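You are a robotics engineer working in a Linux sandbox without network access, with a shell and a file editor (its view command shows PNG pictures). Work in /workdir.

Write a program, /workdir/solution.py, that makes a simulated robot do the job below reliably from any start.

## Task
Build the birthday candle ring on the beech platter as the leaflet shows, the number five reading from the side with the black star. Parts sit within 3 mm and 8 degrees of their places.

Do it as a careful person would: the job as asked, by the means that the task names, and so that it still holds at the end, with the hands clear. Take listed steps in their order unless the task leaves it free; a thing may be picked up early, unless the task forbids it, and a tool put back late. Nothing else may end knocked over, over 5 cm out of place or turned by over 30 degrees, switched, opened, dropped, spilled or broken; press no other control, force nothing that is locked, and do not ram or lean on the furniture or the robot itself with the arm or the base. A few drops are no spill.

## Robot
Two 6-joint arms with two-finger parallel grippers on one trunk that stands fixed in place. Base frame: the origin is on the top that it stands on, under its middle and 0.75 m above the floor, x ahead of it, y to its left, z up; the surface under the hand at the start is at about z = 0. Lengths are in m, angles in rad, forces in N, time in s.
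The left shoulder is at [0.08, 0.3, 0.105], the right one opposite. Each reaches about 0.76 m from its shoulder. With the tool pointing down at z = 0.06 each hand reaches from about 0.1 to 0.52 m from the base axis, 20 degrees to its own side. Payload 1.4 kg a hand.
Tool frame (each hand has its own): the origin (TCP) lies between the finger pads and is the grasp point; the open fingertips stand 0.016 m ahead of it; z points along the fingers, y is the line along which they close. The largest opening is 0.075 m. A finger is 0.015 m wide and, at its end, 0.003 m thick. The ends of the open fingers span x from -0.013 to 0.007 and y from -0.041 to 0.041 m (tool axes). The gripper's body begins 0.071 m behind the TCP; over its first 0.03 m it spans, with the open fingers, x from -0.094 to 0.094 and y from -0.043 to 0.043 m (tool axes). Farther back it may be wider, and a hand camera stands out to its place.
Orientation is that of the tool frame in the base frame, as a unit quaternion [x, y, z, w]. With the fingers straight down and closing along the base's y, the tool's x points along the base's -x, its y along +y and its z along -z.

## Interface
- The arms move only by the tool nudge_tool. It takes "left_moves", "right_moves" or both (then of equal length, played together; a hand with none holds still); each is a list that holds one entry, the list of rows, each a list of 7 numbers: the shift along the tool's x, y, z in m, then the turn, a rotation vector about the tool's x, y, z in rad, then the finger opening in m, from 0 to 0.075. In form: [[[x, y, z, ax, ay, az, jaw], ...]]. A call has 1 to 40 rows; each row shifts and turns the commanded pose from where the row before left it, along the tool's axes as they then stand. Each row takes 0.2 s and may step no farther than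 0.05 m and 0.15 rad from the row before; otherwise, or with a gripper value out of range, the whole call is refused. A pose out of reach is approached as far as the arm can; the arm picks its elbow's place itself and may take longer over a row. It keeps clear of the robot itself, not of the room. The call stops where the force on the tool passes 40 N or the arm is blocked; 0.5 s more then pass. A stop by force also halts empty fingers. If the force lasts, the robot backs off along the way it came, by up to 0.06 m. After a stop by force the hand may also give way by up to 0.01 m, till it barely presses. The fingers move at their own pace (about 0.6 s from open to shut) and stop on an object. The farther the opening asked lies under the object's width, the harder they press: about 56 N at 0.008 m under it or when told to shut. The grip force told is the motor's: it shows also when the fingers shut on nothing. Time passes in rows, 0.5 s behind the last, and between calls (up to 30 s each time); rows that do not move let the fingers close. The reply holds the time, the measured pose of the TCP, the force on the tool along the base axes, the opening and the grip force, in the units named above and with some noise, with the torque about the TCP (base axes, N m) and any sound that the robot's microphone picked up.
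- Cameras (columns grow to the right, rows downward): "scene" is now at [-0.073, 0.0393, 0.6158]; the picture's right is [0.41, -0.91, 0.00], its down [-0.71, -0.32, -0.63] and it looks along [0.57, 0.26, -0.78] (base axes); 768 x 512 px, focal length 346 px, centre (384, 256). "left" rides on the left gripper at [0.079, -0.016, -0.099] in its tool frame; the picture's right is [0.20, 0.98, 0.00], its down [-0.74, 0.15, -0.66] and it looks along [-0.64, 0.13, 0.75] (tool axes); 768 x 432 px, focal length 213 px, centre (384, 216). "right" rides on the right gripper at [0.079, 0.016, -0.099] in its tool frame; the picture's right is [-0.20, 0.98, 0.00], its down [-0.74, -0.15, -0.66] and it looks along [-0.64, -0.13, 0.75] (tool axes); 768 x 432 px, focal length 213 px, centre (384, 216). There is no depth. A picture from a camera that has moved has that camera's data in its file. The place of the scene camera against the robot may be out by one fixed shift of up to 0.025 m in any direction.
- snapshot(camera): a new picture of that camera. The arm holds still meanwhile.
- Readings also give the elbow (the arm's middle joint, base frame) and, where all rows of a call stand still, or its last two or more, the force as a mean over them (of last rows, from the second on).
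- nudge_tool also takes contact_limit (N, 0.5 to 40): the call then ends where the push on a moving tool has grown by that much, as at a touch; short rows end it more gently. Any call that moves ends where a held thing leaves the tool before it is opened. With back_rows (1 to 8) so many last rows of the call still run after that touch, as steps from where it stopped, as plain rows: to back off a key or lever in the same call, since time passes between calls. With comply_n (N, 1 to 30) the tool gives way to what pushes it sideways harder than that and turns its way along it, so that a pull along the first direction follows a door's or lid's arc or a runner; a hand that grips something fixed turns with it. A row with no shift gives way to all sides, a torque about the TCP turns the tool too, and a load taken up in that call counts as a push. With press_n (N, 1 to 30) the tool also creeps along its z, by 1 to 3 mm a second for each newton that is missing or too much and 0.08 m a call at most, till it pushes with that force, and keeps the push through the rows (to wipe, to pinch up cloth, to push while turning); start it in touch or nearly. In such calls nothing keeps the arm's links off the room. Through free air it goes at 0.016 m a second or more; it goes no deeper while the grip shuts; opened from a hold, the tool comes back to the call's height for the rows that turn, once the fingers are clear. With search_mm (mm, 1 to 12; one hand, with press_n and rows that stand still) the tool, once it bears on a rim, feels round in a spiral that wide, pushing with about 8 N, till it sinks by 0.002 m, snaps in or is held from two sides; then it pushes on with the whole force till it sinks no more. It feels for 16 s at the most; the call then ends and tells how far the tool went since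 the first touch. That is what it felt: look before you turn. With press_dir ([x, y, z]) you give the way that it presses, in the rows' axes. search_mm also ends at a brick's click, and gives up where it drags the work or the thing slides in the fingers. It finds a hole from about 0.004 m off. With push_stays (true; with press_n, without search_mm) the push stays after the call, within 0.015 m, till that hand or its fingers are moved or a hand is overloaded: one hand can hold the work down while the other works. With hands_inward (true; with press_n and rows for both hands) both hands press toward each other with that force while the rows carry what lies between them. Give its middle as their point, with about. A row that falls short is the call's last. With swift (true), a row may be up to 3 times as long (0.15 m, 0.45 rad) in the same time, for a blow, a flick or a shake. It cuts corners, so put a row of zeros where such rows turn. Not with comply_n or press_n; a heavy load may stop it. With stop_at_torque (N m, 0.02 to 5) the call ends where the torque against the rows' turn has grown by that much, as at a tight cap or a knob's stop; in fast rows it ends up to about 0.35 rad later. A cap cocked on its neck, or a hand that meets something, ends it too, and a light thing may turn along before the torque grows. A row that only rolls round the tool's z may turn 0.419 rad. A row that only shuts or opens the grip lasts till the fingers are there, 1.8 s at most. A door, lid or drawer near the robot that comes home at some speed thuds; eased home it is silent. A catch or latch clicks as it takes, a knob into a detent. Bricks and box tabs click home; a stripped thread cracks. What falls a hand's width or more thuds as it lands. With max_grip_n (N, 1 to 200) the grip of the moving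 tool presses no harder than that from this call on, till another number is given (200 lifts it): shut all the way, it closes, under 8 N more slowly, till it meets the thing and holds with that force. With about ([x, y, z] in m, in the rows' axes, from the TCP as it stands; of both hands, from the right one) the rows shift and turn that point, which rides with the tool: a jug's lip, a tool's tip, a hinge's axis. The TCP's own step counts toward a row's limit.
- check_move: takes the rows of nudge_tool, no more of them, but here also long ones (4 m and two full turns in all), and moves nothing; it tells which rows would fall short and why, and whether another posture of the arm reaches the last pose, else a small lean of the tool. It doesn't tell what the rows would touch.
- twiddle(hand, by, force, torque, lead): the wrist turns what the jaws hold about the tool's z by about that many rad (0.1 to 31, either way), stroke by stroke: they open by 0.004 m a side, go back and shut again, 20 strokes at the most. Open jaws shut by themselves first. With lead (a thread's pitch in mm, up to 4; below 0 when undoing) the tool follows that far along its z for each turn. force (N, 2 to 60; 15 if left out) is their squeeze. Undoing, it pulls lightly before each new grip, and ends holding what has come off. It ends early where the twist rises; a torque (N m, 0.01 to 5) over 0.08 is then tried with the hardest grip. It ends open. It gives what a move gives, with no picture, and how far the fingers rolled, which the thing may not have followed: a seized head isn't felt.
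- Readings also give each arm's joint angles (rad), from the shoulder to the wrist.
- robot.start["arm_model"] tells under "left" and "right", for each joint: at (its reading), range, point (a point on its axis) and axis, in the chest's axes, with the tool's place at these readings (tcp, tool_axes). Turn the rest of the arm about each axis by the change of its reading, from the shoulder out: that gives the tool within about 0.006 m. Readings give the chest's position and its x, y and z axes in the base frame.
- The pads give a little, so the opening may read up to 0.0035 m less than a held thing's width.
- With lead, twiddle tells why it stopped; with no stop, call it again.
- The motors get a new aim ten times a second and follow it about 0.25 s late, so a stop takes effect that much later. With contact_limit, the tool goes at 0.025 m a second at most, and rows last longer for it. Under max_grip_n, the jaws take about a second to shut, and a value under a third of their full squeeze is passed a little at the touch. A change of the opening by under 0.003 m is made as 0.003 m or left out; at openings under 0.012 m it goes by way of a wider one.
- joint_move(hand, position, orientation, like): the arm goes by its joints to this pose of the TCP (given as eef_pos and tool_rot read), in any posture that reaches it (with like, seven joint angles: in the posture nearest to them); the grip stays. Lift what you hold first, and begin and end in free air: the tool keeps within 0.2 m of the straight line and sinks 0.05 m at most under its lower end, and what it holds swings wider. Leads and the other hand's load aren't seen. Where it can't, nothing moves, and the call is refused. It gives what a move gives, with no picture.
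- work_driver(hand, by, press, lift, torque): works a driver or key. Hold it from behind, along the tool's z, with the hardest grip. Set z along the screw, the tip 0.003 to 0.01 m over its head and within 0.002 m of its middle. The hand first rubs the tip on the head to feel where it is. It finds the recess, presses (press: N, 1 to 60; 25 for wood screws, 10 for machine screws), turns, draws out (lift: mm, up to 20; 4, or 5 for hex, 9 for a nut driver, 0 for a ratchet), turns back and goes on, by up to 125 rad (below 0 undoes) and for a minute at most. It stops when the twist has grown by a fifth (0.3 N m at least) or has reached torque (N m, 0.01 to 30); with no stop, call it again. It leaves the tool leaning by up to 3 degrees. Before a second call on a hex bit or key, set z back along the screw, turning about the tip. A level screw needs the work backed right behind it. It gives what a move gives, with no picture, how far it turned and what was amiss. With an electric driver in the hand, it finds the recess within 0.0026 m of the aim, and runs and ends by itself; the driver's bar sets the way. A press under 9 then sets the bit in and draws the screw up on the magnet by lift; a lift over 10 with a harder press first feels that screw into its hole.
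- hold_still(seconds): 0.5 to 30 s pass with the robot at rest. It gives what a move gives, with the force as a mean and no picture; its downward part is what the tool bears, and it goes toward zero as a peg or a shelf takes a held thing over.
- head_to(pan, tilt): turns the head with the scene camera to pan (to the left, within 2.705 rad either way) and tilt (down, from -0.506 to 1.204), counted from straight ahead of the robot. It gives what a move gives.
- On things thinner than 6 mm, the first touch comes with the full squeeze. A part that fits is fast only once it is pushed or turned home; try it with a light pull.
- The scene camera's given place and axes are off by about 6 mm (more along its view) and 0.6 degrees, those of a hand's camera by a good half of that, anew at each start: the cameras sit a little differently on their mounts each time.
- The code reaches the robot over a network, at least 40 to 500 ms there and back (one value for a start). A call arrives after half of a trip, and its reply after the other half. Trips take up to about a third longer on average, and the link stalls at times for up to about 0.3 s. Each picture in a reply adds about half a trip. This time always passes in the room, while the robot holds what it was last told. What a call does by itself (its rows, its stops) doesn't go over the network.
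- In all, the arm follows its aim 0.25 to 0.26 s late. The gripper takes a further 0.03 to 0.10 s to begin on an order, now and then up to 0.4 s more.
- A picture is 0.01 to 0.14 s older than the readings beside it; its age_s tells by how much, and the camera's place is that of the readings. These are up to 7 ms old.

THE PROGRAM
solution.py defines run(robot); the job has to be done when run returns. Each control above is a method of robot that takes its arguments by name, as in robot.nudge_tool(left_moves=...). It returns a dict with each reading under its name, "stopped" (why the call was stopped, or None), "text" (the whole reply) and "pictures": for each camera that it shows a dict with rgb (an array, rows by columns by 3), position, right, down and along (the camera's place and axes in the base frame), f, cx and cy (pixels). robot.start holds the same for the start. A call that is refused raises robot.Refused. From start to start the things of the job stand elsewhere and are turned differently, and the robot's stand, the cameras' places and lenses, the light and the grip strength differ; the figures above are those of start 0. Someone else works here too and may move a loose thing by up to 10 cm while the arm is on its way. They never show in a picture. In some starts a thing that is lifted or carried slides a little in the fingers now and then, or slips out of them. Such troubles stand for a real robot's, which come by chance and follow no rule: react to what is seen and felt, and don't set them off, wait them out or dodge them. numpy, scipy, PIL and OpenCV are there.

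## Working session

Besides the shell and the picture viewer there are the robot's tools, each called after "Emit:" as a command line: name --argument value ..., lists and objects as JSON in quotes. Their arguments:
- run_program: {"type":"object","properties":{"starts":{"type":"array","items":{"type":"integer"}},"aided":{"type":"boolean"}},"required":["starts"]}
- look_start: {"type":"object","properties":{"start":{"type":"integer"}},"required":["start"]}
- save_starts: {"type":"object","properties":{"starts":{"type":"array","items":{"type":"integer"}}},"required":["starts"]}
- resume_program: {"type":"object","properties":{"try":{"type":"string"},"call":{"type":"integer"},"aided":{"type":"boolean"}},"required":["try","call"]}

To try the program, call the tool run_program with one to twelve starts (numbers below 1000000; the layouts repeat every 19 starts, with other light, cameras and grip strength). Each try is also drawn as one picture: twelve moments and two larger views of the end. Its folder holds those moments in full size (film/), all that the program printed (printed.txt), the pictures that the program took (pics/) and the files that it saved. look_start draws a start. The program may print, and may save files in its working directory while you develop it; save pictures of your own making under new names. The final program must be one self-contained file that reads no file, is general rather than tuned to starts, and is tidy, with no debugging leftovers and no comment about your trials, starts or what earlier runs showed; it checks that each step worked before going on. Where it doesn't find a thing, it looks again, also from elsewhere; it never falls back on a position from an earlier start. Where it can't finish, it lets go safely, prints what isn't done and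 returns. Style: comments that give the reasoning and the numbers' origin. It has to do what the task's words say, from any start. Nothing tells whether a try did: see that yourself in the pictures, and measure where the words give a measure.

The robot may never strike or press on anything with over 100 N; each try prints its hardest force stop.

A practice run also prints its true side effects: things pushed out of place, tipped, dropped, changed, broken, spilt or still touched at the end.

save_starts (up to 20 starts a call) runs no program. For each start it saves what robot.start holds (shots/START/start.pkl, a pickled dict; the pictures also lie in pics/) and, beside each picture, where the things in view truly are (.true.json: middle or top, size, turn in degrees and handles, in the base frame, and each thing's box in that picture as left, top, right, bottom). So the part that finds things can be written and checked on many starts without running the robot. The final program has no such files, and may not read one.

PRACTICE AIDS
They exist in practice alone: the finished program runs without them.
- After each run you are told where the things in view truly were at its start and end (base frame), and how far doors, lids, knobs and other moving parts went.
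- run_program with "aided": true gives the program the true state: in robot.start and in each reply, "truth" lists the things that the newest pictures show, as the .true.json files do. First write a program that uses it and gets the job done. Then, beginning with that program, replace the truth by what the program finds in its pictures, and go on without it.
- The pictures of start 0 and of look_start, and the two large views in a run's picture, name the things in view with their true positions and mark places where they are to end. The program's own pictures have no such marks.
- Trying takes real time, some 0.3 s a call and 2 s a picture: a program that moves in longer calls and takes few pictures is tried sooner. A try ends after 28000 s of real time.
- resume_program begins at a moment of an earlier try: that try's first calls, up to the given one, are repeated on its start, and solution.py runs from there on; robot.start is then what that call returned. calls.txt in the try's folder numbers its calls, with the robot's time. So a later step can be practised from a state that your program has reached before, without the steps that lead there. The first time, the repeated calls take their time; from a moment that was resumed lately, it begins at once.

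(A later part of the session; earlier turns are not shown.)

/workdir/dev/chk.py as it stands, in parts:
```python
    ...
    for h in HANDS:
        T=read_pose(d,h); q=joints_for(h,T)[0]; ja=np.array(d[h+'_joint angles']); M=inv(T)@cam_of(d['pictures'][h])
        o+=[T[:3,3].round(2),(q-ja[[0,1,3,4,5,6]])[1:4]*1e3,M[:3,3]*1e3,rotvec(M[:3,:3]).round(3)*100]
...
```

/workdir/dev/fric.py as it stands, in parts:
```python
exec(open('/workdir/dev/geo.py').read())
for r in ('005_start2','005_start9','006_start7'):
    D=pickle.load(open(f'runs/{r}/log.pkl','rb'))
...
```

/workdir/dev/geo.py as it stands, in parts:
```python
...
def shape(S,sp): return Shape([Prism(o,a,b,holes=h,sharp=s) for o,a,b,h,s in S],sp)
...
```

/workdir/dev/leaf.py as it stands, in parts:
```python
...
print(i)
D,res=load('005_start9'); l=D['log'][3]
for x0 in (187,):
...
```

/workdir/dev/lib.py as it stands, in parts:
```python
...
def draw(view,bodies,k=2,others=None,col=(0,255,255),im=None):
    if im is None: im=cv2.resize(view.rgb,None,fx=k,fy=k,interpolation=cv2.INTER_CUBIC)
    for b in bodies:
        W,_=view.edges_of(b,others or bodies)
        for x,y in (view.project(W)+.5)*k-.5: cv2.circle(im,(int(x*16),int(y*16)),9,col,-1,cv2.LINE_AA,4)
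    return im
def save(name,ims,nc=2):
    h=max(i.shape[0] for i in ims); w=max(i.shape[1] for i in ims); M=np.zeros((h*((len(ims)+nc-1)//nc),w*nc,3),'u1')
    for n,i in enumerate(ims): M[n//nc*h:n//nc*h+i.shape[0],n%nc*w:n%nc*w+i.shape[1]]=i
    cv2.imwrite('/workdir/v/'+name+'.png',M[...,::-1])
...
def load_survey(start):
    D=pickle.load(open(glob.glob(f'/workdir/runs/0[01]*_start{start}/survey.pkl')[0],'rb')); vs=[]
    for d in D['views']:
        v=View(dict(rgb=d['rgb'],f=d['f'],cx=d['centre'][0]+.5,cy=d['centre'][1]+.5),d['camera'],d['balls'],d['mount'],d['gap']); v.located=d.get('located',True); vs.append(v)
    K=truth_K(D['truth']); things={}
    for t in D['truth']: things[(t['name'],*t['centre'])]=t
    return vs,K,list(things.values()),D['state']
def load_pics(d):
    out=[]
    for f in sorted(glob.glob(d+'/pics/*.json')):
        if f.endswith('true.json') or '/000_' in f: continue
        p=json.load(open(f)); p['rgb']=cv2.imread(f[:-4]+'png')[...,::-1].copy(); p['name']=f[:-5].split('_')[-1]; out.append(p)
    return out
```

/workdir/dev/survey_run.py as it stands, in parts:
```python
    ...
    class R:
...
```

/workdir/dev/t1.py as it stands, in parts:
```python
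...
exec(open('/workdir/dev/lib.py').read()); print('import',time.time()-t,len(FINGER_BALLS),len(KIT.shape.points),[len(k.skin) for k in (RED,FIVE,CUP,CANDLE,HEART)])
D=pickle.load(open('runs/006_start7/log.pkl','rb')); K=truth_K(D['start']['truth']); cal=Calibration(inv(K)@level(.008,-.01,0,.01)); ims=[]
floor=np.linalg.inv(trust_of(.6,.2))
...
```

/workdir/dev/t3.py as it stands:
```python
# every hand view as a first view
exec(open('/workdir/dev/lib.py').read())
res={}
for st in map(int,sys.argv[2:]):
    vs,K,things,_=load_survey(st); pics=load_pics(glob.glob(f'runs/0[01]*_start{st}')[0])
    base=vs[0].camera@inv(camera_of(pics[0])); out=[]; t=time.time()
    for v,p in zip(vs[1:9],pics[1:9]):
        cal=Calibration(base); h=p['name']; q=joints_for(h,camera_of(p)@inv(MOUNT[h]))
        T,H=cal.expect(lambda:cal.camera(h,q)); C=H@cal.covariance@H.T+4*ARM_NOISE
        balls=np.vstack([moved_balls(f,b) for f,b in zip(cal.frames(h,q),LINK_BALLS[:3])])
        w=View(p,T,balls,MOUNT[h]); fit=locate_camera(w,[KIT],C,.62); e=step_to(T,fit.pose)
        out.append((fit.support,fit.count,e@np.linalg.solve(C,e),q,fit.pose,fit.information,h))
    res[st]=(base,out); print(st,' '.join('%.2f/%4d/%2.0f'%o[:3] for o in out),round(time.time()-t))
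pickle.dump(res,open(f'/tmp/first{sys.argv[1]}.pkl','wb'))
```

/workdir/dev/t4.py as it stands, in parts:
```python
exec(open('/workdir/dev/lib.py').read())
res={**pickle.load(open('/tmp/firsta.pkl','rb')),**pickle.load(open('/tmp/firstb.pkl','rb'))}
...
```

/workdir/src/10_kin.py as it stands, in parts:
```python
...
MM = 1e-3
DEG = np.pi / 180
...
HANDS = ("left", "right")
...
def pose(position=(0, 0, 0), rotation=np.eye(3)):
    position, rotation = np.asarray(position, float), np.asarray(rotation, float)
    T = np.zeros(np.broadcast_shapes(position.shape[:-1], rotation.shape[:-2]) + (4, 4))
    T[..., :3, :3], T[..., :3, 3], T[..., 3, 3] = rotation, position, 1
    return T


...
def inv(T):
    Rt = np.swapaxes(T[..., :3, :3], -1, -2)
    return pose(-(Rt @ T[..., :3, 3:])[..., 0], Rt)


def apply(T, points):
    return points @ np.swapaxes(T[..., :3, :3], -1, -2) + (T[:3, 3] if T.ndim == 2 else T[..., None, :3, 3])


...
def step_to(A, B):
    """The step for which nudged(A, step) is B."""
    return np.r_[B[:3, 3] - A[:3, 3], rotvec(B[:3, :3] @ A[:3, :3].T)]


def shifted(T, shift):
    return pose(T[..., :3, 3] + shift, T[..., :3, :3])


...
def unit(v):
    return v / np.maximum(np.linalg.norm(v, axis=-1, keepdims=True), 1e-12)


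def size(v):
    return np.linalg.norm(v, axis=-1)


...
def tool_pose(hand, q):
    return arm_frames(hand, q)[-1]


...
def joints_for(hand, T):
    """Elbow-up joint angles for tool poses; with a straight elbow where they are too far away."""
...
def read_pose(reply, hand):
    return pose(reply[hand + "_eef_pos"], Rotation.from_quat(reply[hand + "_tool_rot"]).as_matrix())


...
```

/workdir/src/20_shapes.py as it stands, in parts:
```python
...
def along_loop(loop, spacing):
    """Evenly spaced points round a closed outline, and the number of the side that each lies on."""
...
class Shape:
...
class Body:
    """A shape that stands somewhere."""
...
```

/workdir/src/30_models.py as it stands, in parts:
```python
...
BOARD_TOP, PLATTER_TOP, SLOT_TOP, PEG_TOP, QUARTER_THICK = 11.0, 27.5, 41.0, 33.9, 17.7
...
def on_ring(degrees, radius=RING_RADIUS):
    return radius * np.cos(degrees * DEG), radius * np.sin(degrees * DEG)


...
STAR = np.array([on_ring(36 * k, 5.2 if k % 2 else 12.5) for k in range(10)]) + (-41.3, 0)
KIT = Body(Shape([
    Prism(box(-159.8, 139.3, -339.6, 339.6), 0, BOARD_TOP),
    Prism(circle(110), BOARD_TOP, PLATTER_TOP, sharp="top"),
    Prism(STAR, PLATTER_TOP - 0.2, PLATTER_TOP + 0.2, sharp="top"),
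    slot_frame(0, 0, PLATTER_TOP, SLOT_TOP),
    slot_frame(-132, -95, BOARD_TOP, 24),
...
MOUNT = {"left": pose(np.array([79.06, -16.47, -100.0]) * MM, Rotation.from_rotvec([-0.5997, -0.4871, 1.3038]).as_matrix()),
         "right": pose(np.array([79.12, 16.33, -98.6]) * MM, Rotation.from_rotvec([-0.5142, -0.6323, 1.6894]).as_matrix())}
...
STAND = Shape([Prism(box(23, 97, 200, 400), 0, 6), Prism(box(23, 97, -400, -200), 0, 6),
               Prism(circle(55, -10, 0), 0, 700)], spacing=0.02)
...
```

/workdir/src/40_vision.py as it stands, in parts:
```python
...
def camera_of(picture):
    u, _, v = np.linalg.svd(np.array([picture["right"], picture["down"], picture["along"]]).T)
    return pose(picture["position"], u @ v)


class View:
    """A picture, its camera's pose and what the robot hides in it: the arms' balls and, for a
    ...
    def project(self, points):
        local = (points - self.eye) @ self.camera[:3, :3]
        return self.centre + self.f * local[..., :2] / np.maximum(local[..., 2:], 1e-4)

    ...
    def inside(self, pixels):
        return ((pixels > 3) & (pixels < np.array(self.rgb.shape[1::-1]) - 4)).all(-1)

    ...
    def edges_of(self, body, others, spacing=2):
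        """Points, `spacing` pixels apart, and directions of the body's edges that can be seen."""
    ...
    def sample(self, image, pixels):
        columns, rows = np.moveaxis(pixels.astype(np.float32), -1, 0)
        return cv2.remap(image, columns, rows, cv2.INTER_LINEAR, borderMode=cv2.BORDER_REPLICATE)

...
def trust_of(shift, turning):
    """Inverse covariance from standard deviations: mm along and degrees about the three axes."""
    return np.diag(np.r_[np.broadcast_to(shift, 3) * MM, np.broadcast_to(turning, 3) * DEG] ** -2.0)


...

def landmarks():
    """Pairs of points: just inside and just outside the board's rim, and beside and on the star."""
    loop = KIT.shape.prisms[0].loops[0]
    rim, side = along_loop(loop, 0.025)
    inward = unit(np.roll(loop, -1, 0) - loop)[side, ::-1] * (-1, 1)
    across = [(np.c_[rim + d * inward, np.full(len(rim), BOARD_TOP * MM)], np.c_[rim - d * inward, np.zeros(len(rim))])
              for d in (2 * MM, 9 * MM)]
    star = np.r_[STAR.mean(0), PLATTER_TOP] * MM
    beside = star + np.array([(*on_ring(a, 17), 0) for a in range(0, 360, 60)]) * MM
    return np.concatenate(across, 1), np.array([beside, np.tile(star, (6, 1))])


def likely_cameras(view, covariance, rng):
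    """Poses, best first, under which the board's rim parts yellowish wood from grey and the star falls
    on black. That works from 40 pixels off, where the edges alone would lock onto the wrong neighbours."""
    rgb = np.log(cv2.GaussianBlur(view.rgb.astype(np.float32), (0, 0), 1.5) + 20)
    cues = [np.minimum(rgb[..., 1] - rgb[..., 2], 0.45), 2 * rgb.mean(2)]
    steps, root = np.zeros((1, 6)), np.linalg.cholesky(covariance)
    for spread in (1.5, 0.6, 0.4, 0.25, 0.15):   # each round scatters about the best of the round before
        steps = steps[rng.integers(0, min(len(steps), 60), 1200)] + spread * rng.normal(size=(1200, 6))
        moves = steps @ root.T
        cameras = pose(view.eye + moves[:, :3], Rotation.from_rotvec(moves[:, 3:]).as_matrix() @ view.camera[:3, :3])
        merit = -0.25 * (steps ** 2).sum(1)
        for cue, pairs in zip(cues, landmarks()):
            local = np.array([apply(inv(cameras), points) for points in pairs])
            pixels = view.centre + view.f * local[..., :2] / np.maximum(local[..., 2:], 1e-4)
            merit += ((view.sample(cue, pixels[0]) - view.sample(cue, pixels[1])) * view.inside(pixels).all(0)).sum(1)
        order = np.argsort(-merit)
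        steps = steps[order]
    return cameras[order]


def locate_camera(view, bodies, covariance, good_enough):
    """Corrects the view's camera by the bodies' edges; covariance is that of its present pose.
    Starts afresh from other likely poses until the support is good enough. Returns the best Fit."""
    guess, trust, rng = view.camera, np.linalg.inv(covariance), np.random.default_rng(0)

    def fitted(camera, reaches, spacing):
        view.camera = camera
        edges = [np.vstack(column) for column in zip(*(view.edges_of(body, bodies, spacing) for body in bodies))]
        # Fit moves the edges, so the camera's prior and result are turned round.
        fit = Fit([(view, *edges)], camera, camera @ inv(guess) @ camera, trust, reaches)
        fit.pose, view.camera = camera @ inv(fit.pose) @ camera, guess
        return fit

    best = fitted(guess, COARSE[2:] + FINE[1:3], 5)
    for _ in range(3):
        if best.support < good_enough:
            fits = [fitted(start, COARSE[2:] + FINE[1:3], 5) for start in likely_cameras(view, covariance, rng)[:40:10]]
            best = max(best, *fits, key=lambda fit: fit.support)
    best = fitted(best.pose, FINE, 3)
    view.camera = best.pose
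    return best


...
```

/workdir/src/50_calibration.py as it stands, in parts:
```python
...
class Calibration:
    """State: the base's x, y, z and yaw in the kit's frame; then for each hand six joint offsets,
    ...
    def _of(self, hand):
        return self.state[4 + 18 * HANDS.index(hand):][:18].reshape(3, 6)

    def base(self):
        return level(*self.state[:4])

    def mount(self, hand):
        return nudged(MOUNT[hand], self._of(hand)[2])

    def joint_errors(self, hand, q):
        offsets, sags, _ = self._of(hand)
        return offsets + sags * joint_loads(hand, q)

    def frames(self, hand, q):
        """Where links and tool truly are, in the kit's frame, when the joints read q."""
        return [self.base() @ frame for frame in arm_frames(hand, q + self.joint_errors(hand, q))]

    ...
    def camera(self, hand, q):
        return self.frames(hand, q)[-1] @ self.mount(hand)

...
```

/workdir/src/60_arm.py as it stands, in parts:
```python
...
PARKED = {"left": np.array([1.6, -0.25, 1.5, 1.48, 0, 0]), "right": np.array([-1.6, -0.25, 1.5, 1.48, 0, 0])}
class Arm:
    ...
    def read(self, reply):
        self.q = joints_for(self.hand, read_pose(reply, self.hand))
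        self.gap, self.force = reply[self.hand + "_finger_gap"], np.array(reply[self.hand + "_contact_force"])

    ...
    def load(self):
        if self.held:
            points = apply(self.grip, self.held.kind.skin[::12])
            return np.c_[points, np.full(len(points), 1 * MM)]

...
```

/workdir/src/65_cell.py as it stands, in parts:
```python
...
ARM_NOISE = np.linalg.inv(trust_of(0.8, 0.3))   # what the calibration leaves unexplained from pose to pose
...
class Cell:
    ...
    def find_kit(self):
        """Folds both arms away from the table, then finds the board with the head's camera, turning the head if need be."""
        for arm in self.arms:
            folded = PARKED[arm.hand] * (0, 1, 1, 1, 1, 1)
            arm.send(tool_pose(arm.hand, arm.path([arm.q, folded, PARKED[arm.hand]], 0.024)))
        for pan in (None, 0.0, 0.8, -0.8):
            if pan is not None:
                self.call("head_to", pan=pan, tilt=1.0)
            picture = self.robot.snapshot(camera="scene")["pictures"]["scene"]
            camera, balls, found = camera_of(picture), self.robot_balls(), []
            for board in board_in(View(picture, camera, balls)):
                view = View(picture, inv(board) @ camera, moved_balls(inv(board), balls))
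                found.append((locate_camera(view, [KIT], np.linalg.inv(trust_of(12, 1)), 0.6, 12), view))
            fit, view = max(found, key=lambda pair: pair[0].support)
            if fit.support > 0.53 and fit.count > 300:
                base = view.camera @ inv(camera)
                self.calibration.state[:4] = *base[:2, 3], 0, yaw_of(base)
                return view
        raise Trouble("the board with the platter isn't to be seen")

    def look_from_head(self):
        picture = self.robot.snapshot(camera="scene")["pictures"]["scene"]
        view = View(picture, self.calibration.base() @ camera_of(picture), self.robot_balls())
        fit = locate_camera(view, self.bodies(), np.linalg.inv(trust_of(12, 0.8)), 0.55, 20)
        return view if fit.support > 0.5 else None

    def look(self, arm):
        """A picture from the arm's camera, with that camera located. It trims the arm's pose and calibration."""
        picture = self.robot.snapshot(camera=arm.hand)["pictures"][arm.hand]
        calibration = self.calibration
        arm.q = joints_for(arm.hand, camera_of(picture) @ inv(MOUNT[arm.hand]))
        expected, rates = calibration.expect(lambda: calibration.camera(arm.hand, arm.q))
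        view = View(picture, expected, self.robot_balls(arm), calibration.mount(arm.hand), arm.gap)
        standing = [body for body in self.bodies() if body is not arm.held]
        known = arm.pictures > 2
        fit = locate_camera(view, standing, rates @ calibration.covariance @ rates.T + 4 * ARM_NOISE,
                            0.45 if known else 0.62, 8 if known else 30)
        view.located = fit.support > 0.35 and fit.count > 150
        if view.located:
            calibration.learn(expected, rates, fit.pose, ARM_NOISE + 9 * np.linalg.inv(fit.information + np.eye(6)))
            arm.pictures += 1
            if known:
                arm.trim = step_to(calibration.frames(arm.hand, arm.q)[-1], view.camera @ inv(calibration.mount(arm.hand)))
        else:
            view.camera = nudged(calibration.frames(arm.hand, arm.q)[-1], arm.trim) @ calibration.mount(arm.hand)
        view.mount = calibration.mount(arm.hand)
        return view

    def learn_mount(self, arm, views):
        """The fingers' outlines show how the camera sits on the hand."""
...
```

View /workdir/v/a.png

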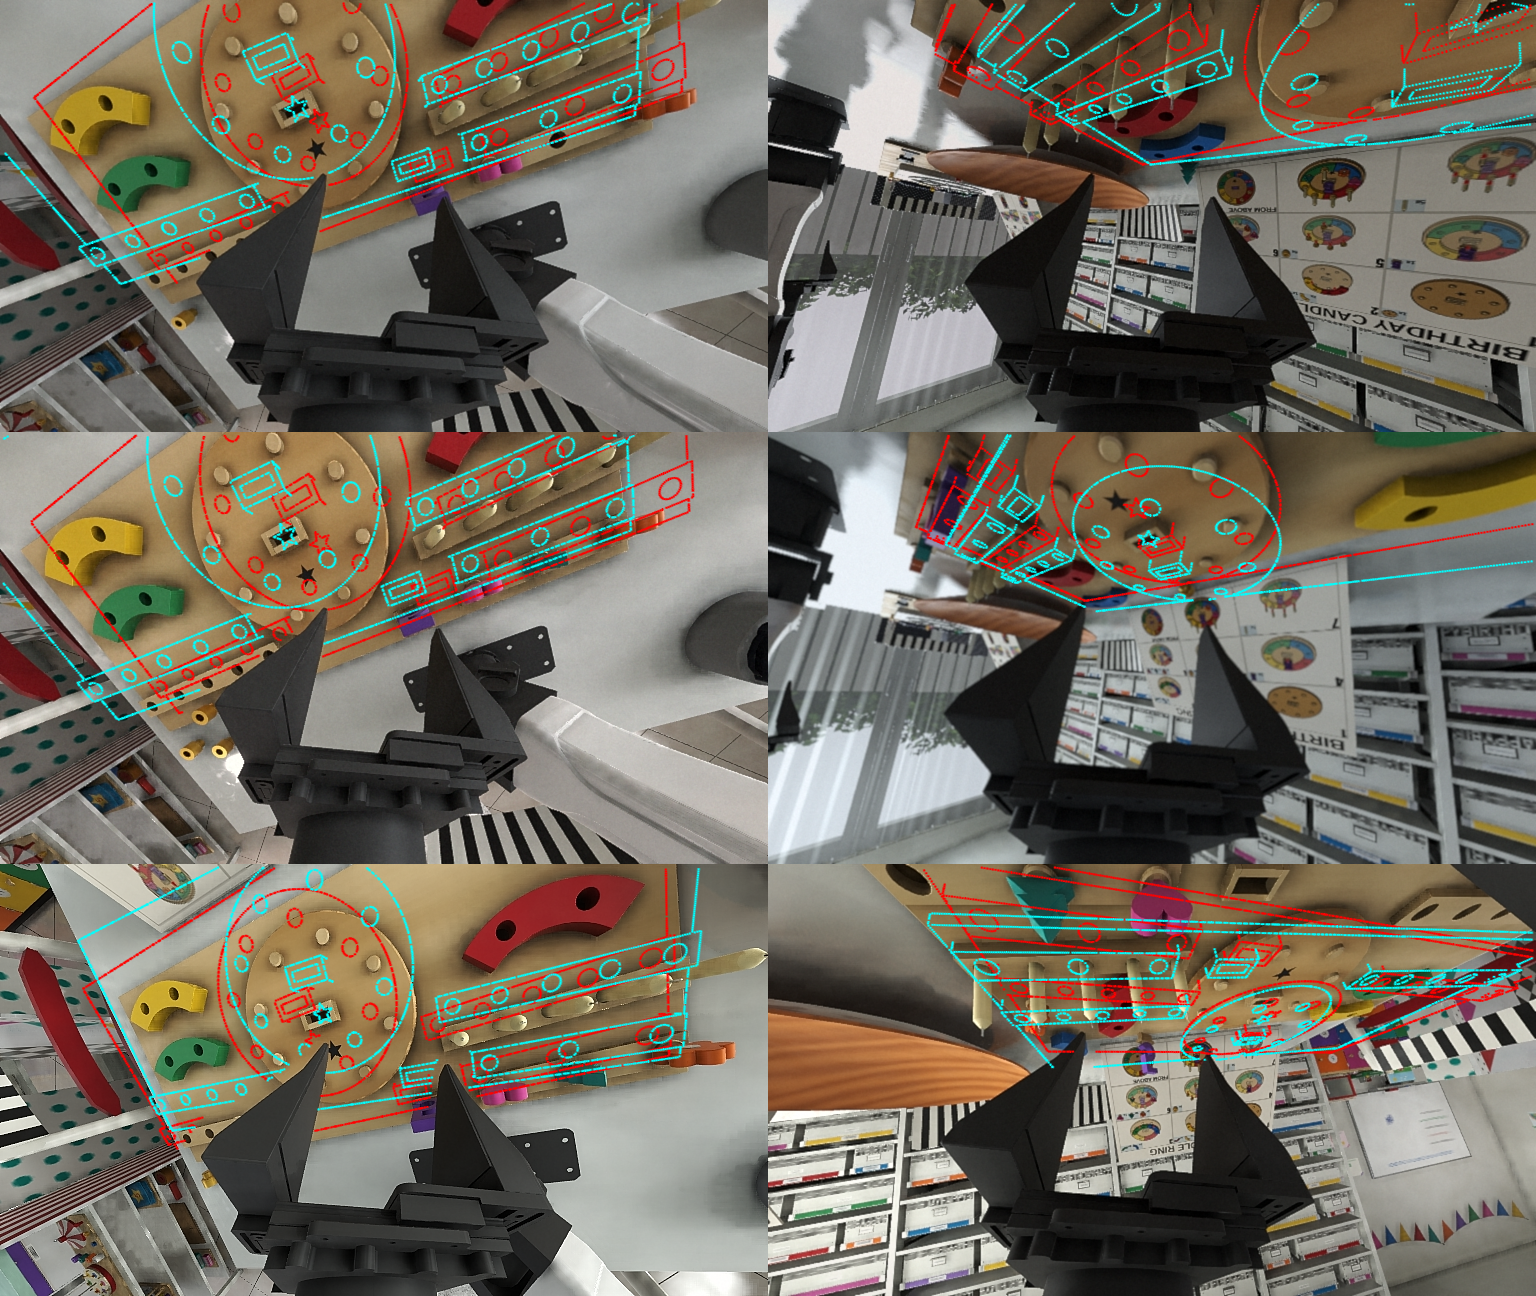

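```bash
cd /workdir; python3 - <<'E'
s=open('src/40_vision.py').read()
a=s.index('def landmarks'); b=s.index('def locate_camera')
new='''def landmarks():
    """Two sets of pairs of points: inside and outside the board's rim; beside and on the star and the slot."""
    loop = KIT.shape.prisms[0].loops[0]
    rim, side = along_loop(loop, 0.025)
    inward = unit(np.roll(loop, -1, 0) - loop)[side, ::-1] * (-1, 1)
    across = [(np.c_[rim + d * inward, np.full(len(rim), BOARD_TOP * MM)], np.c_[rim - d * inward, np.zeros(len(rim))])
              for d in (2 * MM, 7 * MM, 18 * MM)]
    dark = np.repeat([(*STAR.mean(0), PLATTER_TOP), (0, 0, SLOT_TOP)], 6, axis=0)
    beside = dark + np.array([(*on_ring(a, 20), 0) for a in range(0, 720, 60)])
    return np.concatenate(across, 1), np.array([beside, dark]) * MM


def likely_cameras(view, covariance, rng):
    """Poses, best first, under which the board's rim parts yellowish wood from grey and star and slot fall
    on black. That works from 40 pixels off, where the edges alone would lock onto the wrong neighbours."""
    rgb = np.log(cv2.GaussianBlur(view.rgb.astype(np.float32), (0, 0), 1.5) + 20)
    cues = [rgb[..., 1] - rgb[..., 2], rgb.mean(2) / 2]
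    steps, root = np.zeros((1, 6)), np.linalg.cholesky(covariance)
    for spread in (1.5, 0.7, 0.5, 0.3, 0.2, 0.1):   # each round scatters about the best of the round before
        steps = steps[rng.integers(0, min(len(steps), 40), 800)] + spread * rng.normal(size=(800, 6))
        moves = steps @ root.T
        cameras = pose(view.eye + moves[:, :3], Rotation.from_rotvec(moves[:, 3:]).as_matrix() @ view.camera[:3, :3])
        merit = -0.25 * (steps ** 2).sum(1)
        for cue, pairs in zip(cues, landmarks()):
            local = np.array([apply(inv(cameras), points) for points in pairs])
            pixels = view.centre + view.f * local[..., :2] / np.maximum(local[..., 2:], 1e-4)
            contrast = np.clip(view.sample(cue, pixels[0]) - view.sample(cue, pixels[1]), -0.3, 0.3)
            merit += (contrast * view.inside(pixels).all(0)).sum(1)
        order = np.argsort(-merit)
        steps = steps[order]
    return cameras[order]


'''
open('src/40_vision.py','w').write(s[:a]+new+s[b:])
E
export OMP_NUM_THREADS=1 OPENBLAS_NUM_THREADS=1; python3 dev/t3.py a $(seq 19 28) > /tmp/a.txt & python3 dev/t3.py b $(seq 29 37) > /tmp/b.txt; wait; cat /tmp/a.txt /tmp/b.txt
```

```text
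19 0.44/ 808/ 3 0.49/ 849/ 2 0.54/1592/ 3 0.56/1399/ 3 0.54/1531/ 3 0.65/1400/ 3 0.26/ 485/ 9 0.13/1082/ 6 9
20 0.68/1584/ 2 0.72/1437/ 2 0.67/ 986/ 2 0.62/1482/ 2 0.62/ 942/ 2 0.72/1318/ 2 0.73/1271/ 2 0.65/ 914/ 2 4
21 0.61/1412/ 5 0.37/ 984/ 6 0.22/ 977/16 0.64/ 898/ 6 0.56/1178/ 6 0.57/ 930/ 7 0.51/ 935/ 6 0.67/ 803/ 6 9
22 0.64/1413/ 3 0.12/1080/ 7 0.67/1221/ 4 0.33/ 994/ 5 0.68/1398/ 3 0.76/ 884/ 5 0.72/1279/ 3 0.59/1060/ 3 6
23 0.64/1379/ 4 0.63/1049/ 3 0.60/1010/ 4 0.66/1063/ 4 0.61/1358/ 4 0.52/1200/ 2 0.74/1209/ 2 0.72/1311/ 3 7
24 0.73/1435/ 3 0.15/ 873/ 0 0.67/1035/ 3 0.60/1542/ 3 0.72/ 848/ 3 0.67/1345/ 2 0.70/1180/ 3 0.54/1095/ 3 6
25 0.54/1444/ 1 0.14/ 888/10 0.29/ 928/ 4 0.51/1042/ 1 0.10/ 910/ 4 0.31/1165/ 4 0.55/1085/ 1 0.63/1372/ 1 8
26 0.55/1529/ 2 0.20/ 801/ 3 0.12/ 941/12 0.31/ 808/ 1 0.55/1569/ 2 0.18/ 939/ 6 0.55/1272/ 1 0.40/ 874/ 3 8
27 0.76/1358/ 3 0.79/1289/ 3 0.70/1237/ 2 0.74/ 953/ 2 0.72/ 819/ 2 0.72/1296/ 2 0.74/1109/ 3 0.56/ 939/ 2 3
28 0.71/1383/ 2 0.55/1023/ 1 0.65/1003/ 1 0.64/1286/ 2 0.60/ 966/ 1 0.62/1216/ 2 0.64/1150/ 1 0.60/ 957/ 1 5
29 0.57/1464/ 5 0.58/ 993/ 3 0.65/1051/ 3 0.63/1429/ 2 0.63/ 935/ 3 0.23/1108/ 9 0.65/1150/ 2 0.68/ 902/ 2 6
30 0.70/1335/ 6 0.64/1306/ 4 0.34/ 948/ 7 0.45/1407/ 3 0.52/1345/ 5 0.65/ 734/ 4 0.68/1344/ 5 0.39/ 977/ 1 8
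31 0.57/1671/ 4 0.13/1144/10 0.23/1009/ 5 0.58/ 907/ 3 0.50/1611/ 4 0.16/1005/13 0.52/1097/ 3 0.44/1208/ 5 9
32 0.68/1343/ 1 0.27/ 983/ 2 0.64/1215/ 1 0.60/1238/ 1 0.65/ 945/ 1 0.65/1285/ 1 0.70/1244/ 2 0.67/ 827/ 1 4
33 0.70/1563/ 1 0.70/1404/ 1 0.43/ 958/ 1 0.62/1493/ 1 0.61/ 498/ 1 0.72/1301/ 2 0.71/1194/ 2 0.65/ 878/ 2 7
34 0.70/1433/ 7 0.18/ 929/ 0 0.68/1036/ 2 0.34/1390/ 5 0.23/ 950/ 7 0.69/1309/ 7 0.53/1118/ 4 0.28/ 884/ 9 9
35 0.62/1422/ 7 0.60/ 985/ 3 0.71/1057/ 5 0.72/ 942/ 5 0.60/ 767/ 3 0.40/ 583/ 3 0.65/1047/ 5 0.25/ 969/ 9 5
36 0.64/1524/ 6 0.12/1123/10 0.26/ 994/ 3 0.56/1472/ 6 0.14/1379/ 2 0.60/1444/ 7 0.73/1229/ 5 0.61/ 910/ 5 6
37 0.57/1458/ 2 0.15/1025/ 1 0.59/1294/ 3 0.72/1002/ 2 0.58/1527/ 2 0.51/1185/ 2 0.59/1103/ 2 0.31/1030/11 9
```

```bash
cd /workdir; python3 - <<'E'
s=open('src/65_cell.py').read()
s=s.replace("np.linalg.inv(trust_of(12, 1)), 0.6, 12)","np.linalg.inv(trust_of(12, 1)), 0.6)").replace("np.linalg.inv(trust_of(12, 0.8)), 0.55, 20)","np.linalg.inv(trust_of(12, 0.8)), 0.6)")
s=s.replace("""        fit = locate_camera(view, standing, rates @ calibration.covariance @ rates.T + 4 * ARM_NOISE,
                            0.45 if known else 0.62, 8 if known else 30)
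        view.located = fit.support > 0.35 and fit.count > 150
""","""        fit = locate_camera(view, standing, rates @ calibration.covariance @ rates.T + 4 * ARM_NOISE, 0.45 if known else 0.65)
        view.located, view.fit = fit.support > 0.4 and fit.count > 300, fit
""")
open('src/65_cell.py','w').write(s)
E
cat >> dev/lib.py <<'E'
class Replay:
    def __init__(s,st):
        s.dir=glob.glob(f'/workdir/runs/0[01]*_start{st}')[0]; s.pics=load_pics(s.dir); s.k=0; s.start={}
        for h in HANDS:
            T=tool_pose(h,PARKED[h]); s.start.update({h+'_eef_pos':T[:3,3],h+'_tool_rot':Rotation.from_matrix(T[:3,:3]).as_quat(),h+'_finger_gap':.075,h+'_contact_force':[0,0,0],'stopped':None})
    def nudge_tool(s,**k): return s.start
    def snapshot(s,camera): s.k+=1; return dict(pictures={camera:s.pics[s.k-1]})
E
cat > dev/t5.py <<'E'
# sequential replay of the survey -> /workdir/cache/views_START.pkl
exec(open('/workdir/dev/lib.py').read())
os.makedirs('cache',exist_ok=True)
for st in map(int,sys.argv[1:]):
    old,K,things,_=load_survey(st); R=Replay(st); cell=Cell(R); t=time.time(); views=[cell.find_kit()]; arm=cell.arms[HANDS.index(R.pics[1]['name'])]; o=[]
    for i in range(8):
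        v=cell.look(arm); views.append(v); o.append('%.2f%s%.1f'%(v.fit.support,'/' if v.located else '!',size(arm.trim[:3])*1e3))
        if i==2: cell.learn_mount(arm,views[1:])
    arm.q=PARKED[arm.hand]*[-.9,1,1,1,1,1]; v=cell.look_from_head()
    if v: views.append(v)
    print(st,' '.join(o),v is not None,(cell.calibration.state[:3]-inv(K)[:3,3])*1e3,round(time.time()-t))
    for t in things: t['kit']=apply(inv(K),np.array(t['centre']))
    pickle.dump(dict(views=[{k:x for k,x in vars(v).items() if k not in('image','fit')} for v in views],things=things,K=K),open(f'cache/views_{st}.pkl','wb'))
E
export OMP_NUM_THREADS=1 OPENBLAS_NUM_THREADS=1; python3 dev/t5.py $(seq 19 28) > /tmp/a.txt & python3 dev/t5.py $(seq 29 37) > /tmp/b.txt; wait; cat /tmp/a.txt /tmp/b.txt
```

```text
19 0.45/0.0 0.49/0.0 0.55/0.0 0.56/0.4 0.53/0.4 0.65/0.4 0.55/1.8 0.47/1.5 True [18.34 -3.02  0.31] 7
20 0.68/0.0 0.72/0.0 0.67/0.0 0.65/0.7 0.62/1.3 0.73/0.8 0.73/1.6 0.65/0.7 True [-8.15 -1.14 -0.12] 4
21 0.61/0.0 0.63/0.0 0.66/0.0 0.57/0.7 0.60/0.4 0.57/0.8 0.50/0.7 0.66/0.3 True [-6.79  5.69  0.56] 6
22 0.64/0.0 0.65/0.0 0.65/0.0 0.63/1.1 0.67/0.3 0.76/1.4 0.73/0.7 0.58/0.9 True [-1.32  4.25 -0.74] 6
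23 0.64/0.0 0.63/0.0 0.59/0.0 0.66/0.5 0.64/0.7 0.64/1.1 0.74/0.5 0.72/1.2 True [15.96 -0.37 -1.23] 8
24 0.73/0.0 0.54/0.0 0.67/0.0 0.64/0.2 0.72/0.7 0.67/1.5 0.70/0.2 0.56/0.7 True [ 8.56  0.28 -0.97] 4
25 0.54/0.0 0.55/0.0 0.53/0.0 0.52/0.6 0.57/0.6 0.50/1.4 0.55/0.3 0.63/1.4 False [-6.9   1.35  0.03] 6
26 0.55/0.0 0.40/0.0 0.43/0.0 0.37!0.0 0.57/3.4 0.43/1.5 0.55/3.8 0.40/3.1 True [10.72 -3.36 -2.61] 9
27 0.76/0.0 0.79/0.0 0.70/0.0 0.74/1.1 0.72/0.4 0.73/1.1 0.74/1.6 0.56/1.2 True [10.35  1.58 -0.56] 4
28 0.70/0.0 0.55/0.0 0.65/0.0 0.65/0.3 0.60/1.9 0.64/0.5 0.67/0.9 0.61/1.0 True [17.49 -0.8  -0.62] 4
29 0.57/0.0 0.58/0.0 0.60/0.0 0.59/1.0 0.63/1.2 0.54/0.5 0.61/1.3 0.69/1.5 True [-12.3   -3.59   0.85] 7
30 0.69/0.0 0.64/0.0 0.67/0.0 0.58/0.7 0.52/1.7 0.65/1.5 0.68/1.0 0.47/1.4 True [-8.38 -0.9   0.57] 6
31 0.57/0.0 0.50/0.0 0.57/0.0 0.59/1.6 0.54/0.7 0.48/1.1 0.52/0.7 0.46/0.7 True [ 3.52 -5.29  0.53] 5
32 0.68/0.0 0.59/0.0 0.66/0.0 0.62/0.3 0.51/2.8 0.65/1.1 0.70/1.8 0.66/0.8 True [1.86 1.64 1.06] 4
33 0.71/0.0 0.70/0.0 0.72/0.0 0.64/0.9 0.61/0.4 0.72/1.0 0.71/1.6 0.56/2.2 True [-1.6   1.02 -0.68] 4
34 0.70/0.0 0.55/0.0 0.67/0.0 0.61/0.5 0.57/1.9 0.69/2.0 0.60/0.8 0.63/2.7 True [5.59 1.06 0.43] 4
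35 0.62/0.0 0.59/0.0 0.68/0.0 0.66/0.8 0.60/2.3 0.78/2.8 0.65/2.2 0.55/1.8 True [-0.1   0.19  0.64] 6
36 0.64/0.0 0.60/0.0 0.66/0.0 0.63/1.5 0.54/1.0 0.64/0.7 0.73/1.7 0.62/0.5 True [ 6.72 -5.75 -0.76] 5
37 0.57/0.0 0.57/0.0 0.61/0.0 0.72/0.7 0.60/1.0 0.51/0.9 0.60/0.7 0.51/0.4 True [-3.76  0.56 -0.  ] 7
```

```bash
cd /workdir; cat >> dev/lib.py <<'E'
def load_views(st):
    D=pickle.load(open(f'/workdir/cache/views_{st}.pkl','rb')); vs=[]
    for d in D['views']:
        v=View(dict(rgb=d['rgb'],f=d['f'],cx=d['centre'][0]+.5,cy=d['centre'][1]+.5),d['camera'],d['balls'],d['mount'],d['gap']); v.located=d.get('located',True); vs.append(v)
    return vs,D['things'],D['K']
E
cat > dev/t6.py <<'E'
exec(open('/workdir/dev/lib.py').read())
ims=[]
for st in (28,29):
    vs,things,K=load_views(st); v=vs[1]; v.balls=np.zeros((0,4)); v.mount=None
    im=draw(v,[Body(Shape(STAND.prisms[:1]),inv(K))],2); ims.append(im[250:700,600:1368])
save('a',ims)
# batch fit: how well is the base determined?
from scipy.optimize import least_squares
for st in (19,23,28,29,24,27,33):
    vs,things,K=load_views(st); P=load_pics(glob.glob(f'runs/0[01]*_start{st}')[0])[1:9]; h=P[0]['name']; qs=[joints_for(h,camera_of(p)@inv(MOUNT[h])) for p in P]
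    for fix in (0,1):
        cal=Calibration(inv(K)); s0=cal.state.copy(); sd=np.sqrt(np.diag(cal.covariance))
        if fix: sd[:2]=.001
        def f(x):
            cal.state=s0+x*sd
            return np.r_[np.concatenate([step_to(cal.camera(h,q),v.camera)/np.r_[[.8e-3]*3,[.3*DEG]*3] for q,v in zip(qs,vs[1:9])]),x]
        r=least_squares(f,np.zeros(40)); f(r.x); print(st,fix,'cost %.1f'%r.cost,(cal.state[:4]-s0[:4])*1e3,cal._of(h)[0]/DEG,cal._of(h)[1]/DEG,cal._of(h)[2][:3]*1e3)
E
python3 dev/t6.py
```

```text
19 0 cost 14.0 [19.16 -3.94 -0.6  -4.89] [ 0.25 -0.16  0.29  4.29  0.92 -3.61] [0.   0.04 0.11 0.45 0.89 0.  ] [ 1.14 -0.79 -0.62]
19 1 cost 27.3 [  1.45   0.18  -0.62 -63.03] [ 3.58 -0.13  0.29  4.21  0.92 -3.62] [-0.    0.04  0.12  0.47  0.83  0.  ] [ 0.91 -0.48 -0.92]
23 0 cost 22.9 [15.74 -0.18 -1.52 -2.3 ] [ 0.29 -0.03 -0.1   4.12  0.33  1.77] [0.   0.06 0.12 0.47 0.19 0.  ] [ 0.41 -5.17 -3.11]
23 1 cost 35.0 [  1.63   2.32  -1.7  -48.24] [ 2.91  0.05 -0.24  4.16  0.34  1.77] [ 0.    0.06  0.12  0.49  0.14 -0.  ] [ 0.36 -4.95 -2.93]
28 0 cost 18.9 [15.49 -0.54 -1.18  1.1 ] [ 0.48 -0.32 -0.59  3.74 -0.58 -0.2 ] [-0.    0.06  0.16  0.63  0.77  0.  ] [ 2.65 -4.26 -0.98]
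28 1 cost 30.3 [  1.6    2.04  -1.31 -43.73] [ 2.96 -0.3  -0.5   3.59 -0.58 -0.13] [-0.    0.06  0.16  0.61  0.76 -0.  ] [ 2.21 -3.71 -1.51]
29 0 cost 20.1 [-12.7   -2.91   0.77   0.21] [-0.31 -0.09 -0.83 -2.93  2.12  1.29] [-0.    0.05  0.17  0.53  1.08  0.  ] [ 1.86  1.98 -1.29]
29 1 cost 34.7 [-1.43 -3.62  0.88 35.93] [-2.36 -0.12 -0.87 -2.87  2.13  1.33] [ 0.    0.05  0.18  0.48  1.03 -0.  ] [ 1.92  0.95 -1.14]
24 0 cost 9.5 [ 9.88  0.2  -1.48 -1.78] [ 0.16 -0.67  0.17  2.2  -0.45  0.39] [-0.    0.06  0.12  0.23  0.3  -0.  ] [-1.19  0.41  0.62]
24 1 cost 14.8 [  1.07   1.72  -1.34 -29.99] [ 1.76 -0.6   0.07  2.2  -0.43  0.4 ] [0.   0.06 0.13 0.21 0.25 0.  ] [-1.19  0.43  0.94]
27 0 cost 38.5 [ 8.78  1.99 -1.38 -2.22] [ 0.1  -0.34  0.24  2.01 -0.7   1.78] [-0.    0.05  0.12  0.49 -0.96 -0.  ] [ 8.03 -2.3  -4.31]
27 1 cost 46.6 [  1.22   2.87  -1.13 -25.85] [ 1.5  -0.2   0.01  2.09 -0.71  1.74] [ 0.    0.05  0.13  0.46 -1.01 -0.  ] [ 7.94 -2.29 -3.54]
33 0 cost 44.4 [-2.72  1.55 -1.47  4.88] [ 0.2  -0.54 -0.1  -1.02 -1.7   1.17] [0.   0.08 0.04 0.61 0.71 0.  ] [ 0.19 -1.44  2.13]
33 1 cost 45.1 [-0.05  0.83 -1.48 13.78] [-0.26 -0.5  -0.15 -0.99 -1.71  1.12] [-0.    0.08  0.04  0.62  0.7   0.  ] [ 0.23 -1.44  2.28]
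```

View /workdir/v/a.png

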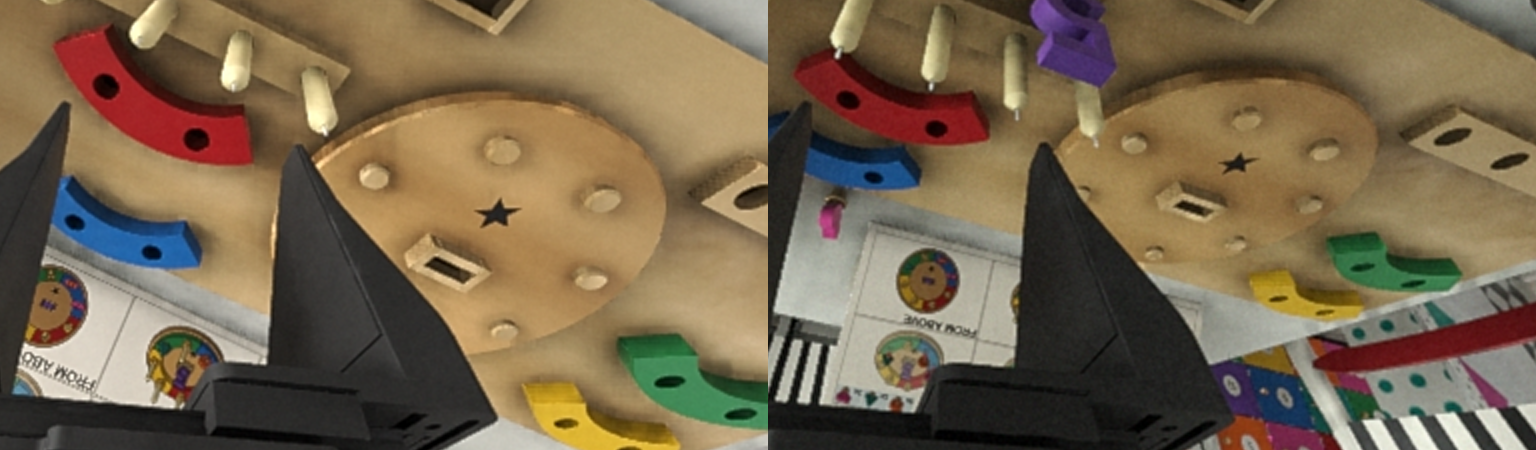

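```bash
cd /workdir; cat > dev/t6.py <<'E'
exec(open('/workdir/dev/lib.py').read())
for d in ('005_start2','005_start9','006_start7'):
    D=pickle.load(open(f'runs/{d}/log.pkl','rb'))
    for h in HANDS:
        o=[]
        for l in D['log'][::9]:
            q=np.array(l[h+'_joint angles']); T=read_pose(l,h); o.append(np.r_[q[[0,1,3,4,5,6]]-joints_for(h,T)])
        print(d,h,np.mean(o,0),np.std(o,0)*100)
ims=[]
for st in (19,28):
    vs,things,K=load_views(st)
    for v in vs[1:9]:
        B=Body(Shape(STAND.prisms[:1]),inv(K)); v.balls=np.zeros((0,4)); 
        if len(v.edges_of(B,[])[0])>100 and len(ims)<4:
            c=(v.project(v.edges_of(B,[])[0]).mean(0)*2).astype(int); im=draw(v,[B],2); x,y=np.clip(c-(300,160),0,(900,540)); ims.append(im[y:y+320,x:x+600])
save('a',ims)
E
python3 dev/t6.py
```

```text
005_start2 left [-0.96  0.   -0.    0.    1.57 -0.  ] [62.    0.12  0.15  0.17  0.12  0.09]
005_start2 right [-0.    0.    0.   -0.    1.56  0.03] [0.03 0.02 0.03 0.02 0.12 0.03]
005_start9 left [-0.28 -0.    0.   -0.    1.57  0.  ] [48.15  0.13  0.18  0.1   0.05  0.1 ]
005_start9 right [0.   0.   0.   0.   1.56 0.02] [0.01 0.02 0.03 0.09 0.   0.01]
006_start7 left [0.79 0.   0.   0.   1.57 0.  ] [40.38  0.15  0.11  0.08  0.05  0.11]
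006_start7 right [-0.    0.   -0.    0.    1.51 -0.44] [  0.04   0.11   0.08   0.07  57.54 143.72]
```

View /workdir/v/a.png

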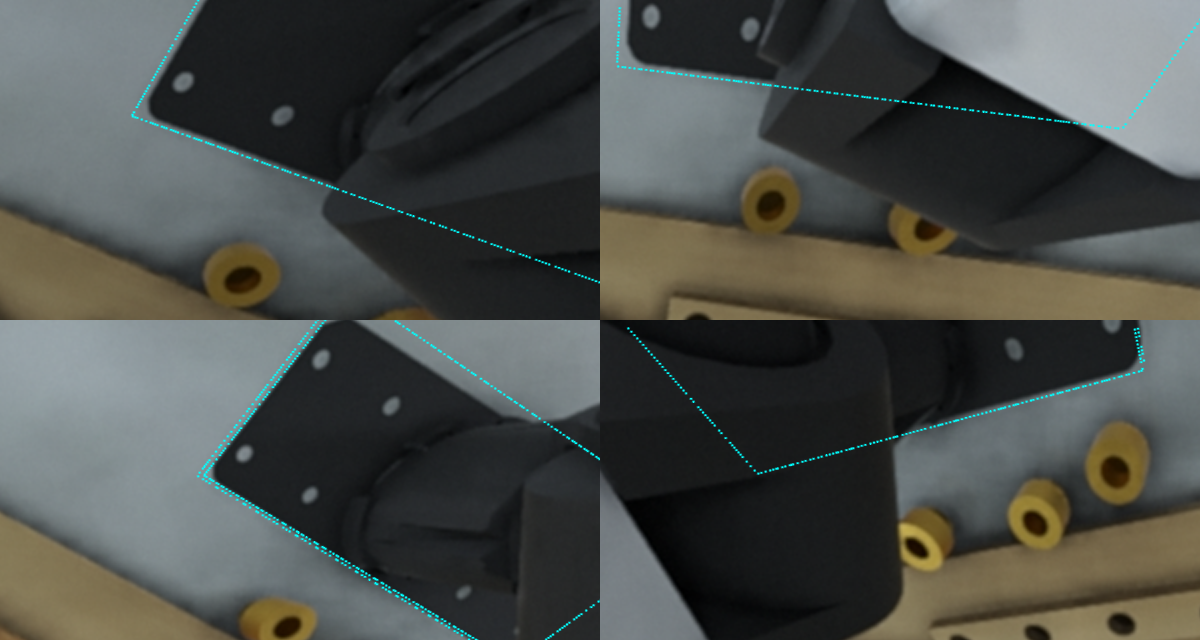

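```bash
cd /workdir; cat > dev/t6.py <<'E'
exec(open('/workdir/dev/lib.py').read())
from scipy.optimize import least_squares
tot=np.zeros(3)
for st in range(19,38):
    vs,things,K=load_views(st); P=load_pics(glob.glob(f'runs/0[01]*_start{st}')[0])[1:9]; h=P[0]['name']; Ts=np.array([camera_of(p)@inv(MOUNT[h]) for p in P]); o=[]
    for mode in (0,1,2):
        cal=Calibration(inv(K)); s0=cal.state.copy(); sd=np.sqrt(np.diag(cal.covariance)); idx=np.r_[0:4,4+18*HANDS.index(h)+np.arange(18)]
        def f(x):
            cal.state=s0.copy(); cal.state[idx]+=x*sd[idx]; cams=None
            if mode==0: cams=cal.camera(h,joints_for(h,Ts))
            if mode==1:
                c=(cal.state-s0)[:3].copy(); cal.state[:3]=s0[:3]; cams=cal.camera(h,joints_for(h,shifted(Ts,c)))
            if mode==2:
                q=joints_for(h,Ts); e=cal.joint_errors(h,q); T=cal.frames(h,q)[-1]; cams=T@cal.mount(h)
                J=[(tool_pose(h,q+1e-6*e)[:,:3,3]-Ts[:,:3,3])/1e-6][0]; cams=pose(apply(cal.base(),tool_pose(h,q)[:,:3,3]+J),T[:,:3,:3])@cal.mount(h)
            return np.r_[np.concatenate([step_to(c,v.camera)/np.r_[[.8e-3]*3,[.3*DEG]*3] for c,v in zip(cams,vs[1:9])]),x]
        r=least_squares(f,np.zeros(22)); f(r.x); o.append(r.cost)
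        if mode==0:
            c=(cal.state-s0)[:3]*1e3; q0=np.array([0,.43,1.32,1.38,0,0]); d=(tool_pose(h,q0+cal._of(h)[0])-tool_pose(h,q0))[:3,3]*1e3; res=r.fun[:48].reshape(8,6).std(0)*([.8]*3+[.3]*3)
    tot+=o; print(st,np.array(o),c,d,res)
print(tot)
E
python3 dev/t6.py
```

```text
19 [13.99 22.38 14.91] [19.16 -3.94 -0.6 ] [-19.     6.84   3.69] [0.44 0.37 0.68 0.2  0.18 0.19]
20 [17.16 17.9  19.68] [-7.52 -0.81 -0.97] [7.65 1.65 3.43] [0.48 0.41 0.72 0.34 0.13 0.15]
21 [13.34 13.51 14.38] [-7.11  5.82 -0.97] [ 7.99 -7.03  4.92] [0.23 0.48 0.39 0.27 0.21 0.12]
22 [23.15 23.55 24.24] [-3.05  4.35 -0.98] [ 6.37 -6.93  2.49] [0.3  0.32 0.91 0.28 0.31 0.13]
23 [22.87 32.12 25.61] [15.74 -0.18 -1.52] [-16.79   1.24   4.09] [0.51 0.6  0.72 0.27 0.16 0.13]
24 [ 9.46 11.42 12.84] [ 9.88  0.2  -1.48] [-10.11  -0.69   4.81] [0.45 0.27 0.56 0.19 0.08 0.11]
25 [8.47 8.47 9.96] [-5.85  0.88 -0.58] [ 9.37 -1.54  4.38] [0.2  0.27 0.47 0.19 0.19 0.09]
26 [32.44 35.22 41.72] [11.85 -4.63 -1.9 ] [-14.29   4.81   8.92] [0.63 1.11 1.34 0.06 0.12 0.21]
27 [38.54 40.58 40.51] [ 8.78  1.99 -1.38] [-9.44 -2.85  2.6 ] [0.53 0.39 1.14 0.38 0.2  0.22]
28 [18.88 23.72 20.34] [15.49 -0.54 -1.18] [-13.45   1.21   6.95] [0.65 0.35 0.64 0.27 0.14 0.12]
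29 [20.08 22.53 21.66] [-12.7   -2.91   0.77] [15.65  3.21  2.05] [0.4  0.35 0.81 0.34 0.2  0.16]
30 [27.15 30.91 28.46] [-10.58   0.09  -0.24] [13.22 -1.79 -0.79] [0.59 0.4  0.74 0.25 0.16 0.11]
31 [14.54 13.76 15.28] [ 3.48 -5.13 -0.7 ] [-2.23  7.84  3.96] [0.44 0.43 0.49 0.23 0.15 0.2 ]
32 [52.97 52.8  58.58] [1.68 1.38 1.89] [ 2.83 -3.04  3.45] [0.89 0.84 1.61 0.46 0.41 0.16]
33 [44.38 44.35 49.11] [-2.72  1.55 -1.47] [ 4.59 -4.64  2.82] [1.02 0.34 1.39 0.47 0.4  0.12]
34 [32.88 33.62 35.92] [5.85 0.47 0.01] [-7.95  0.23  3.69] [0.79 0.64 0.9  0.43 0.2  0.13]
35 [34.93 34.8  36.93] [-0.86  0.45  0.41] [ 0.77 -0.99  0.17] [0.27 0.64 0.9  0.38 0.23 0.12]
36 [32.06 31.85 33.12] [ 4.86 -4.98 -1.05] [-5.92  9.6   1.98] [0.46 0.51 0.89 0.29 0.27 0.22]
37 [27.84 28.27 29.87] [-4.6   0.97 -0.58] [ 5.84 -0.7   1.19] [0.58 0.39 0.66 0.34 0.19 0.14]
[485.12 521.76 533.09]
```

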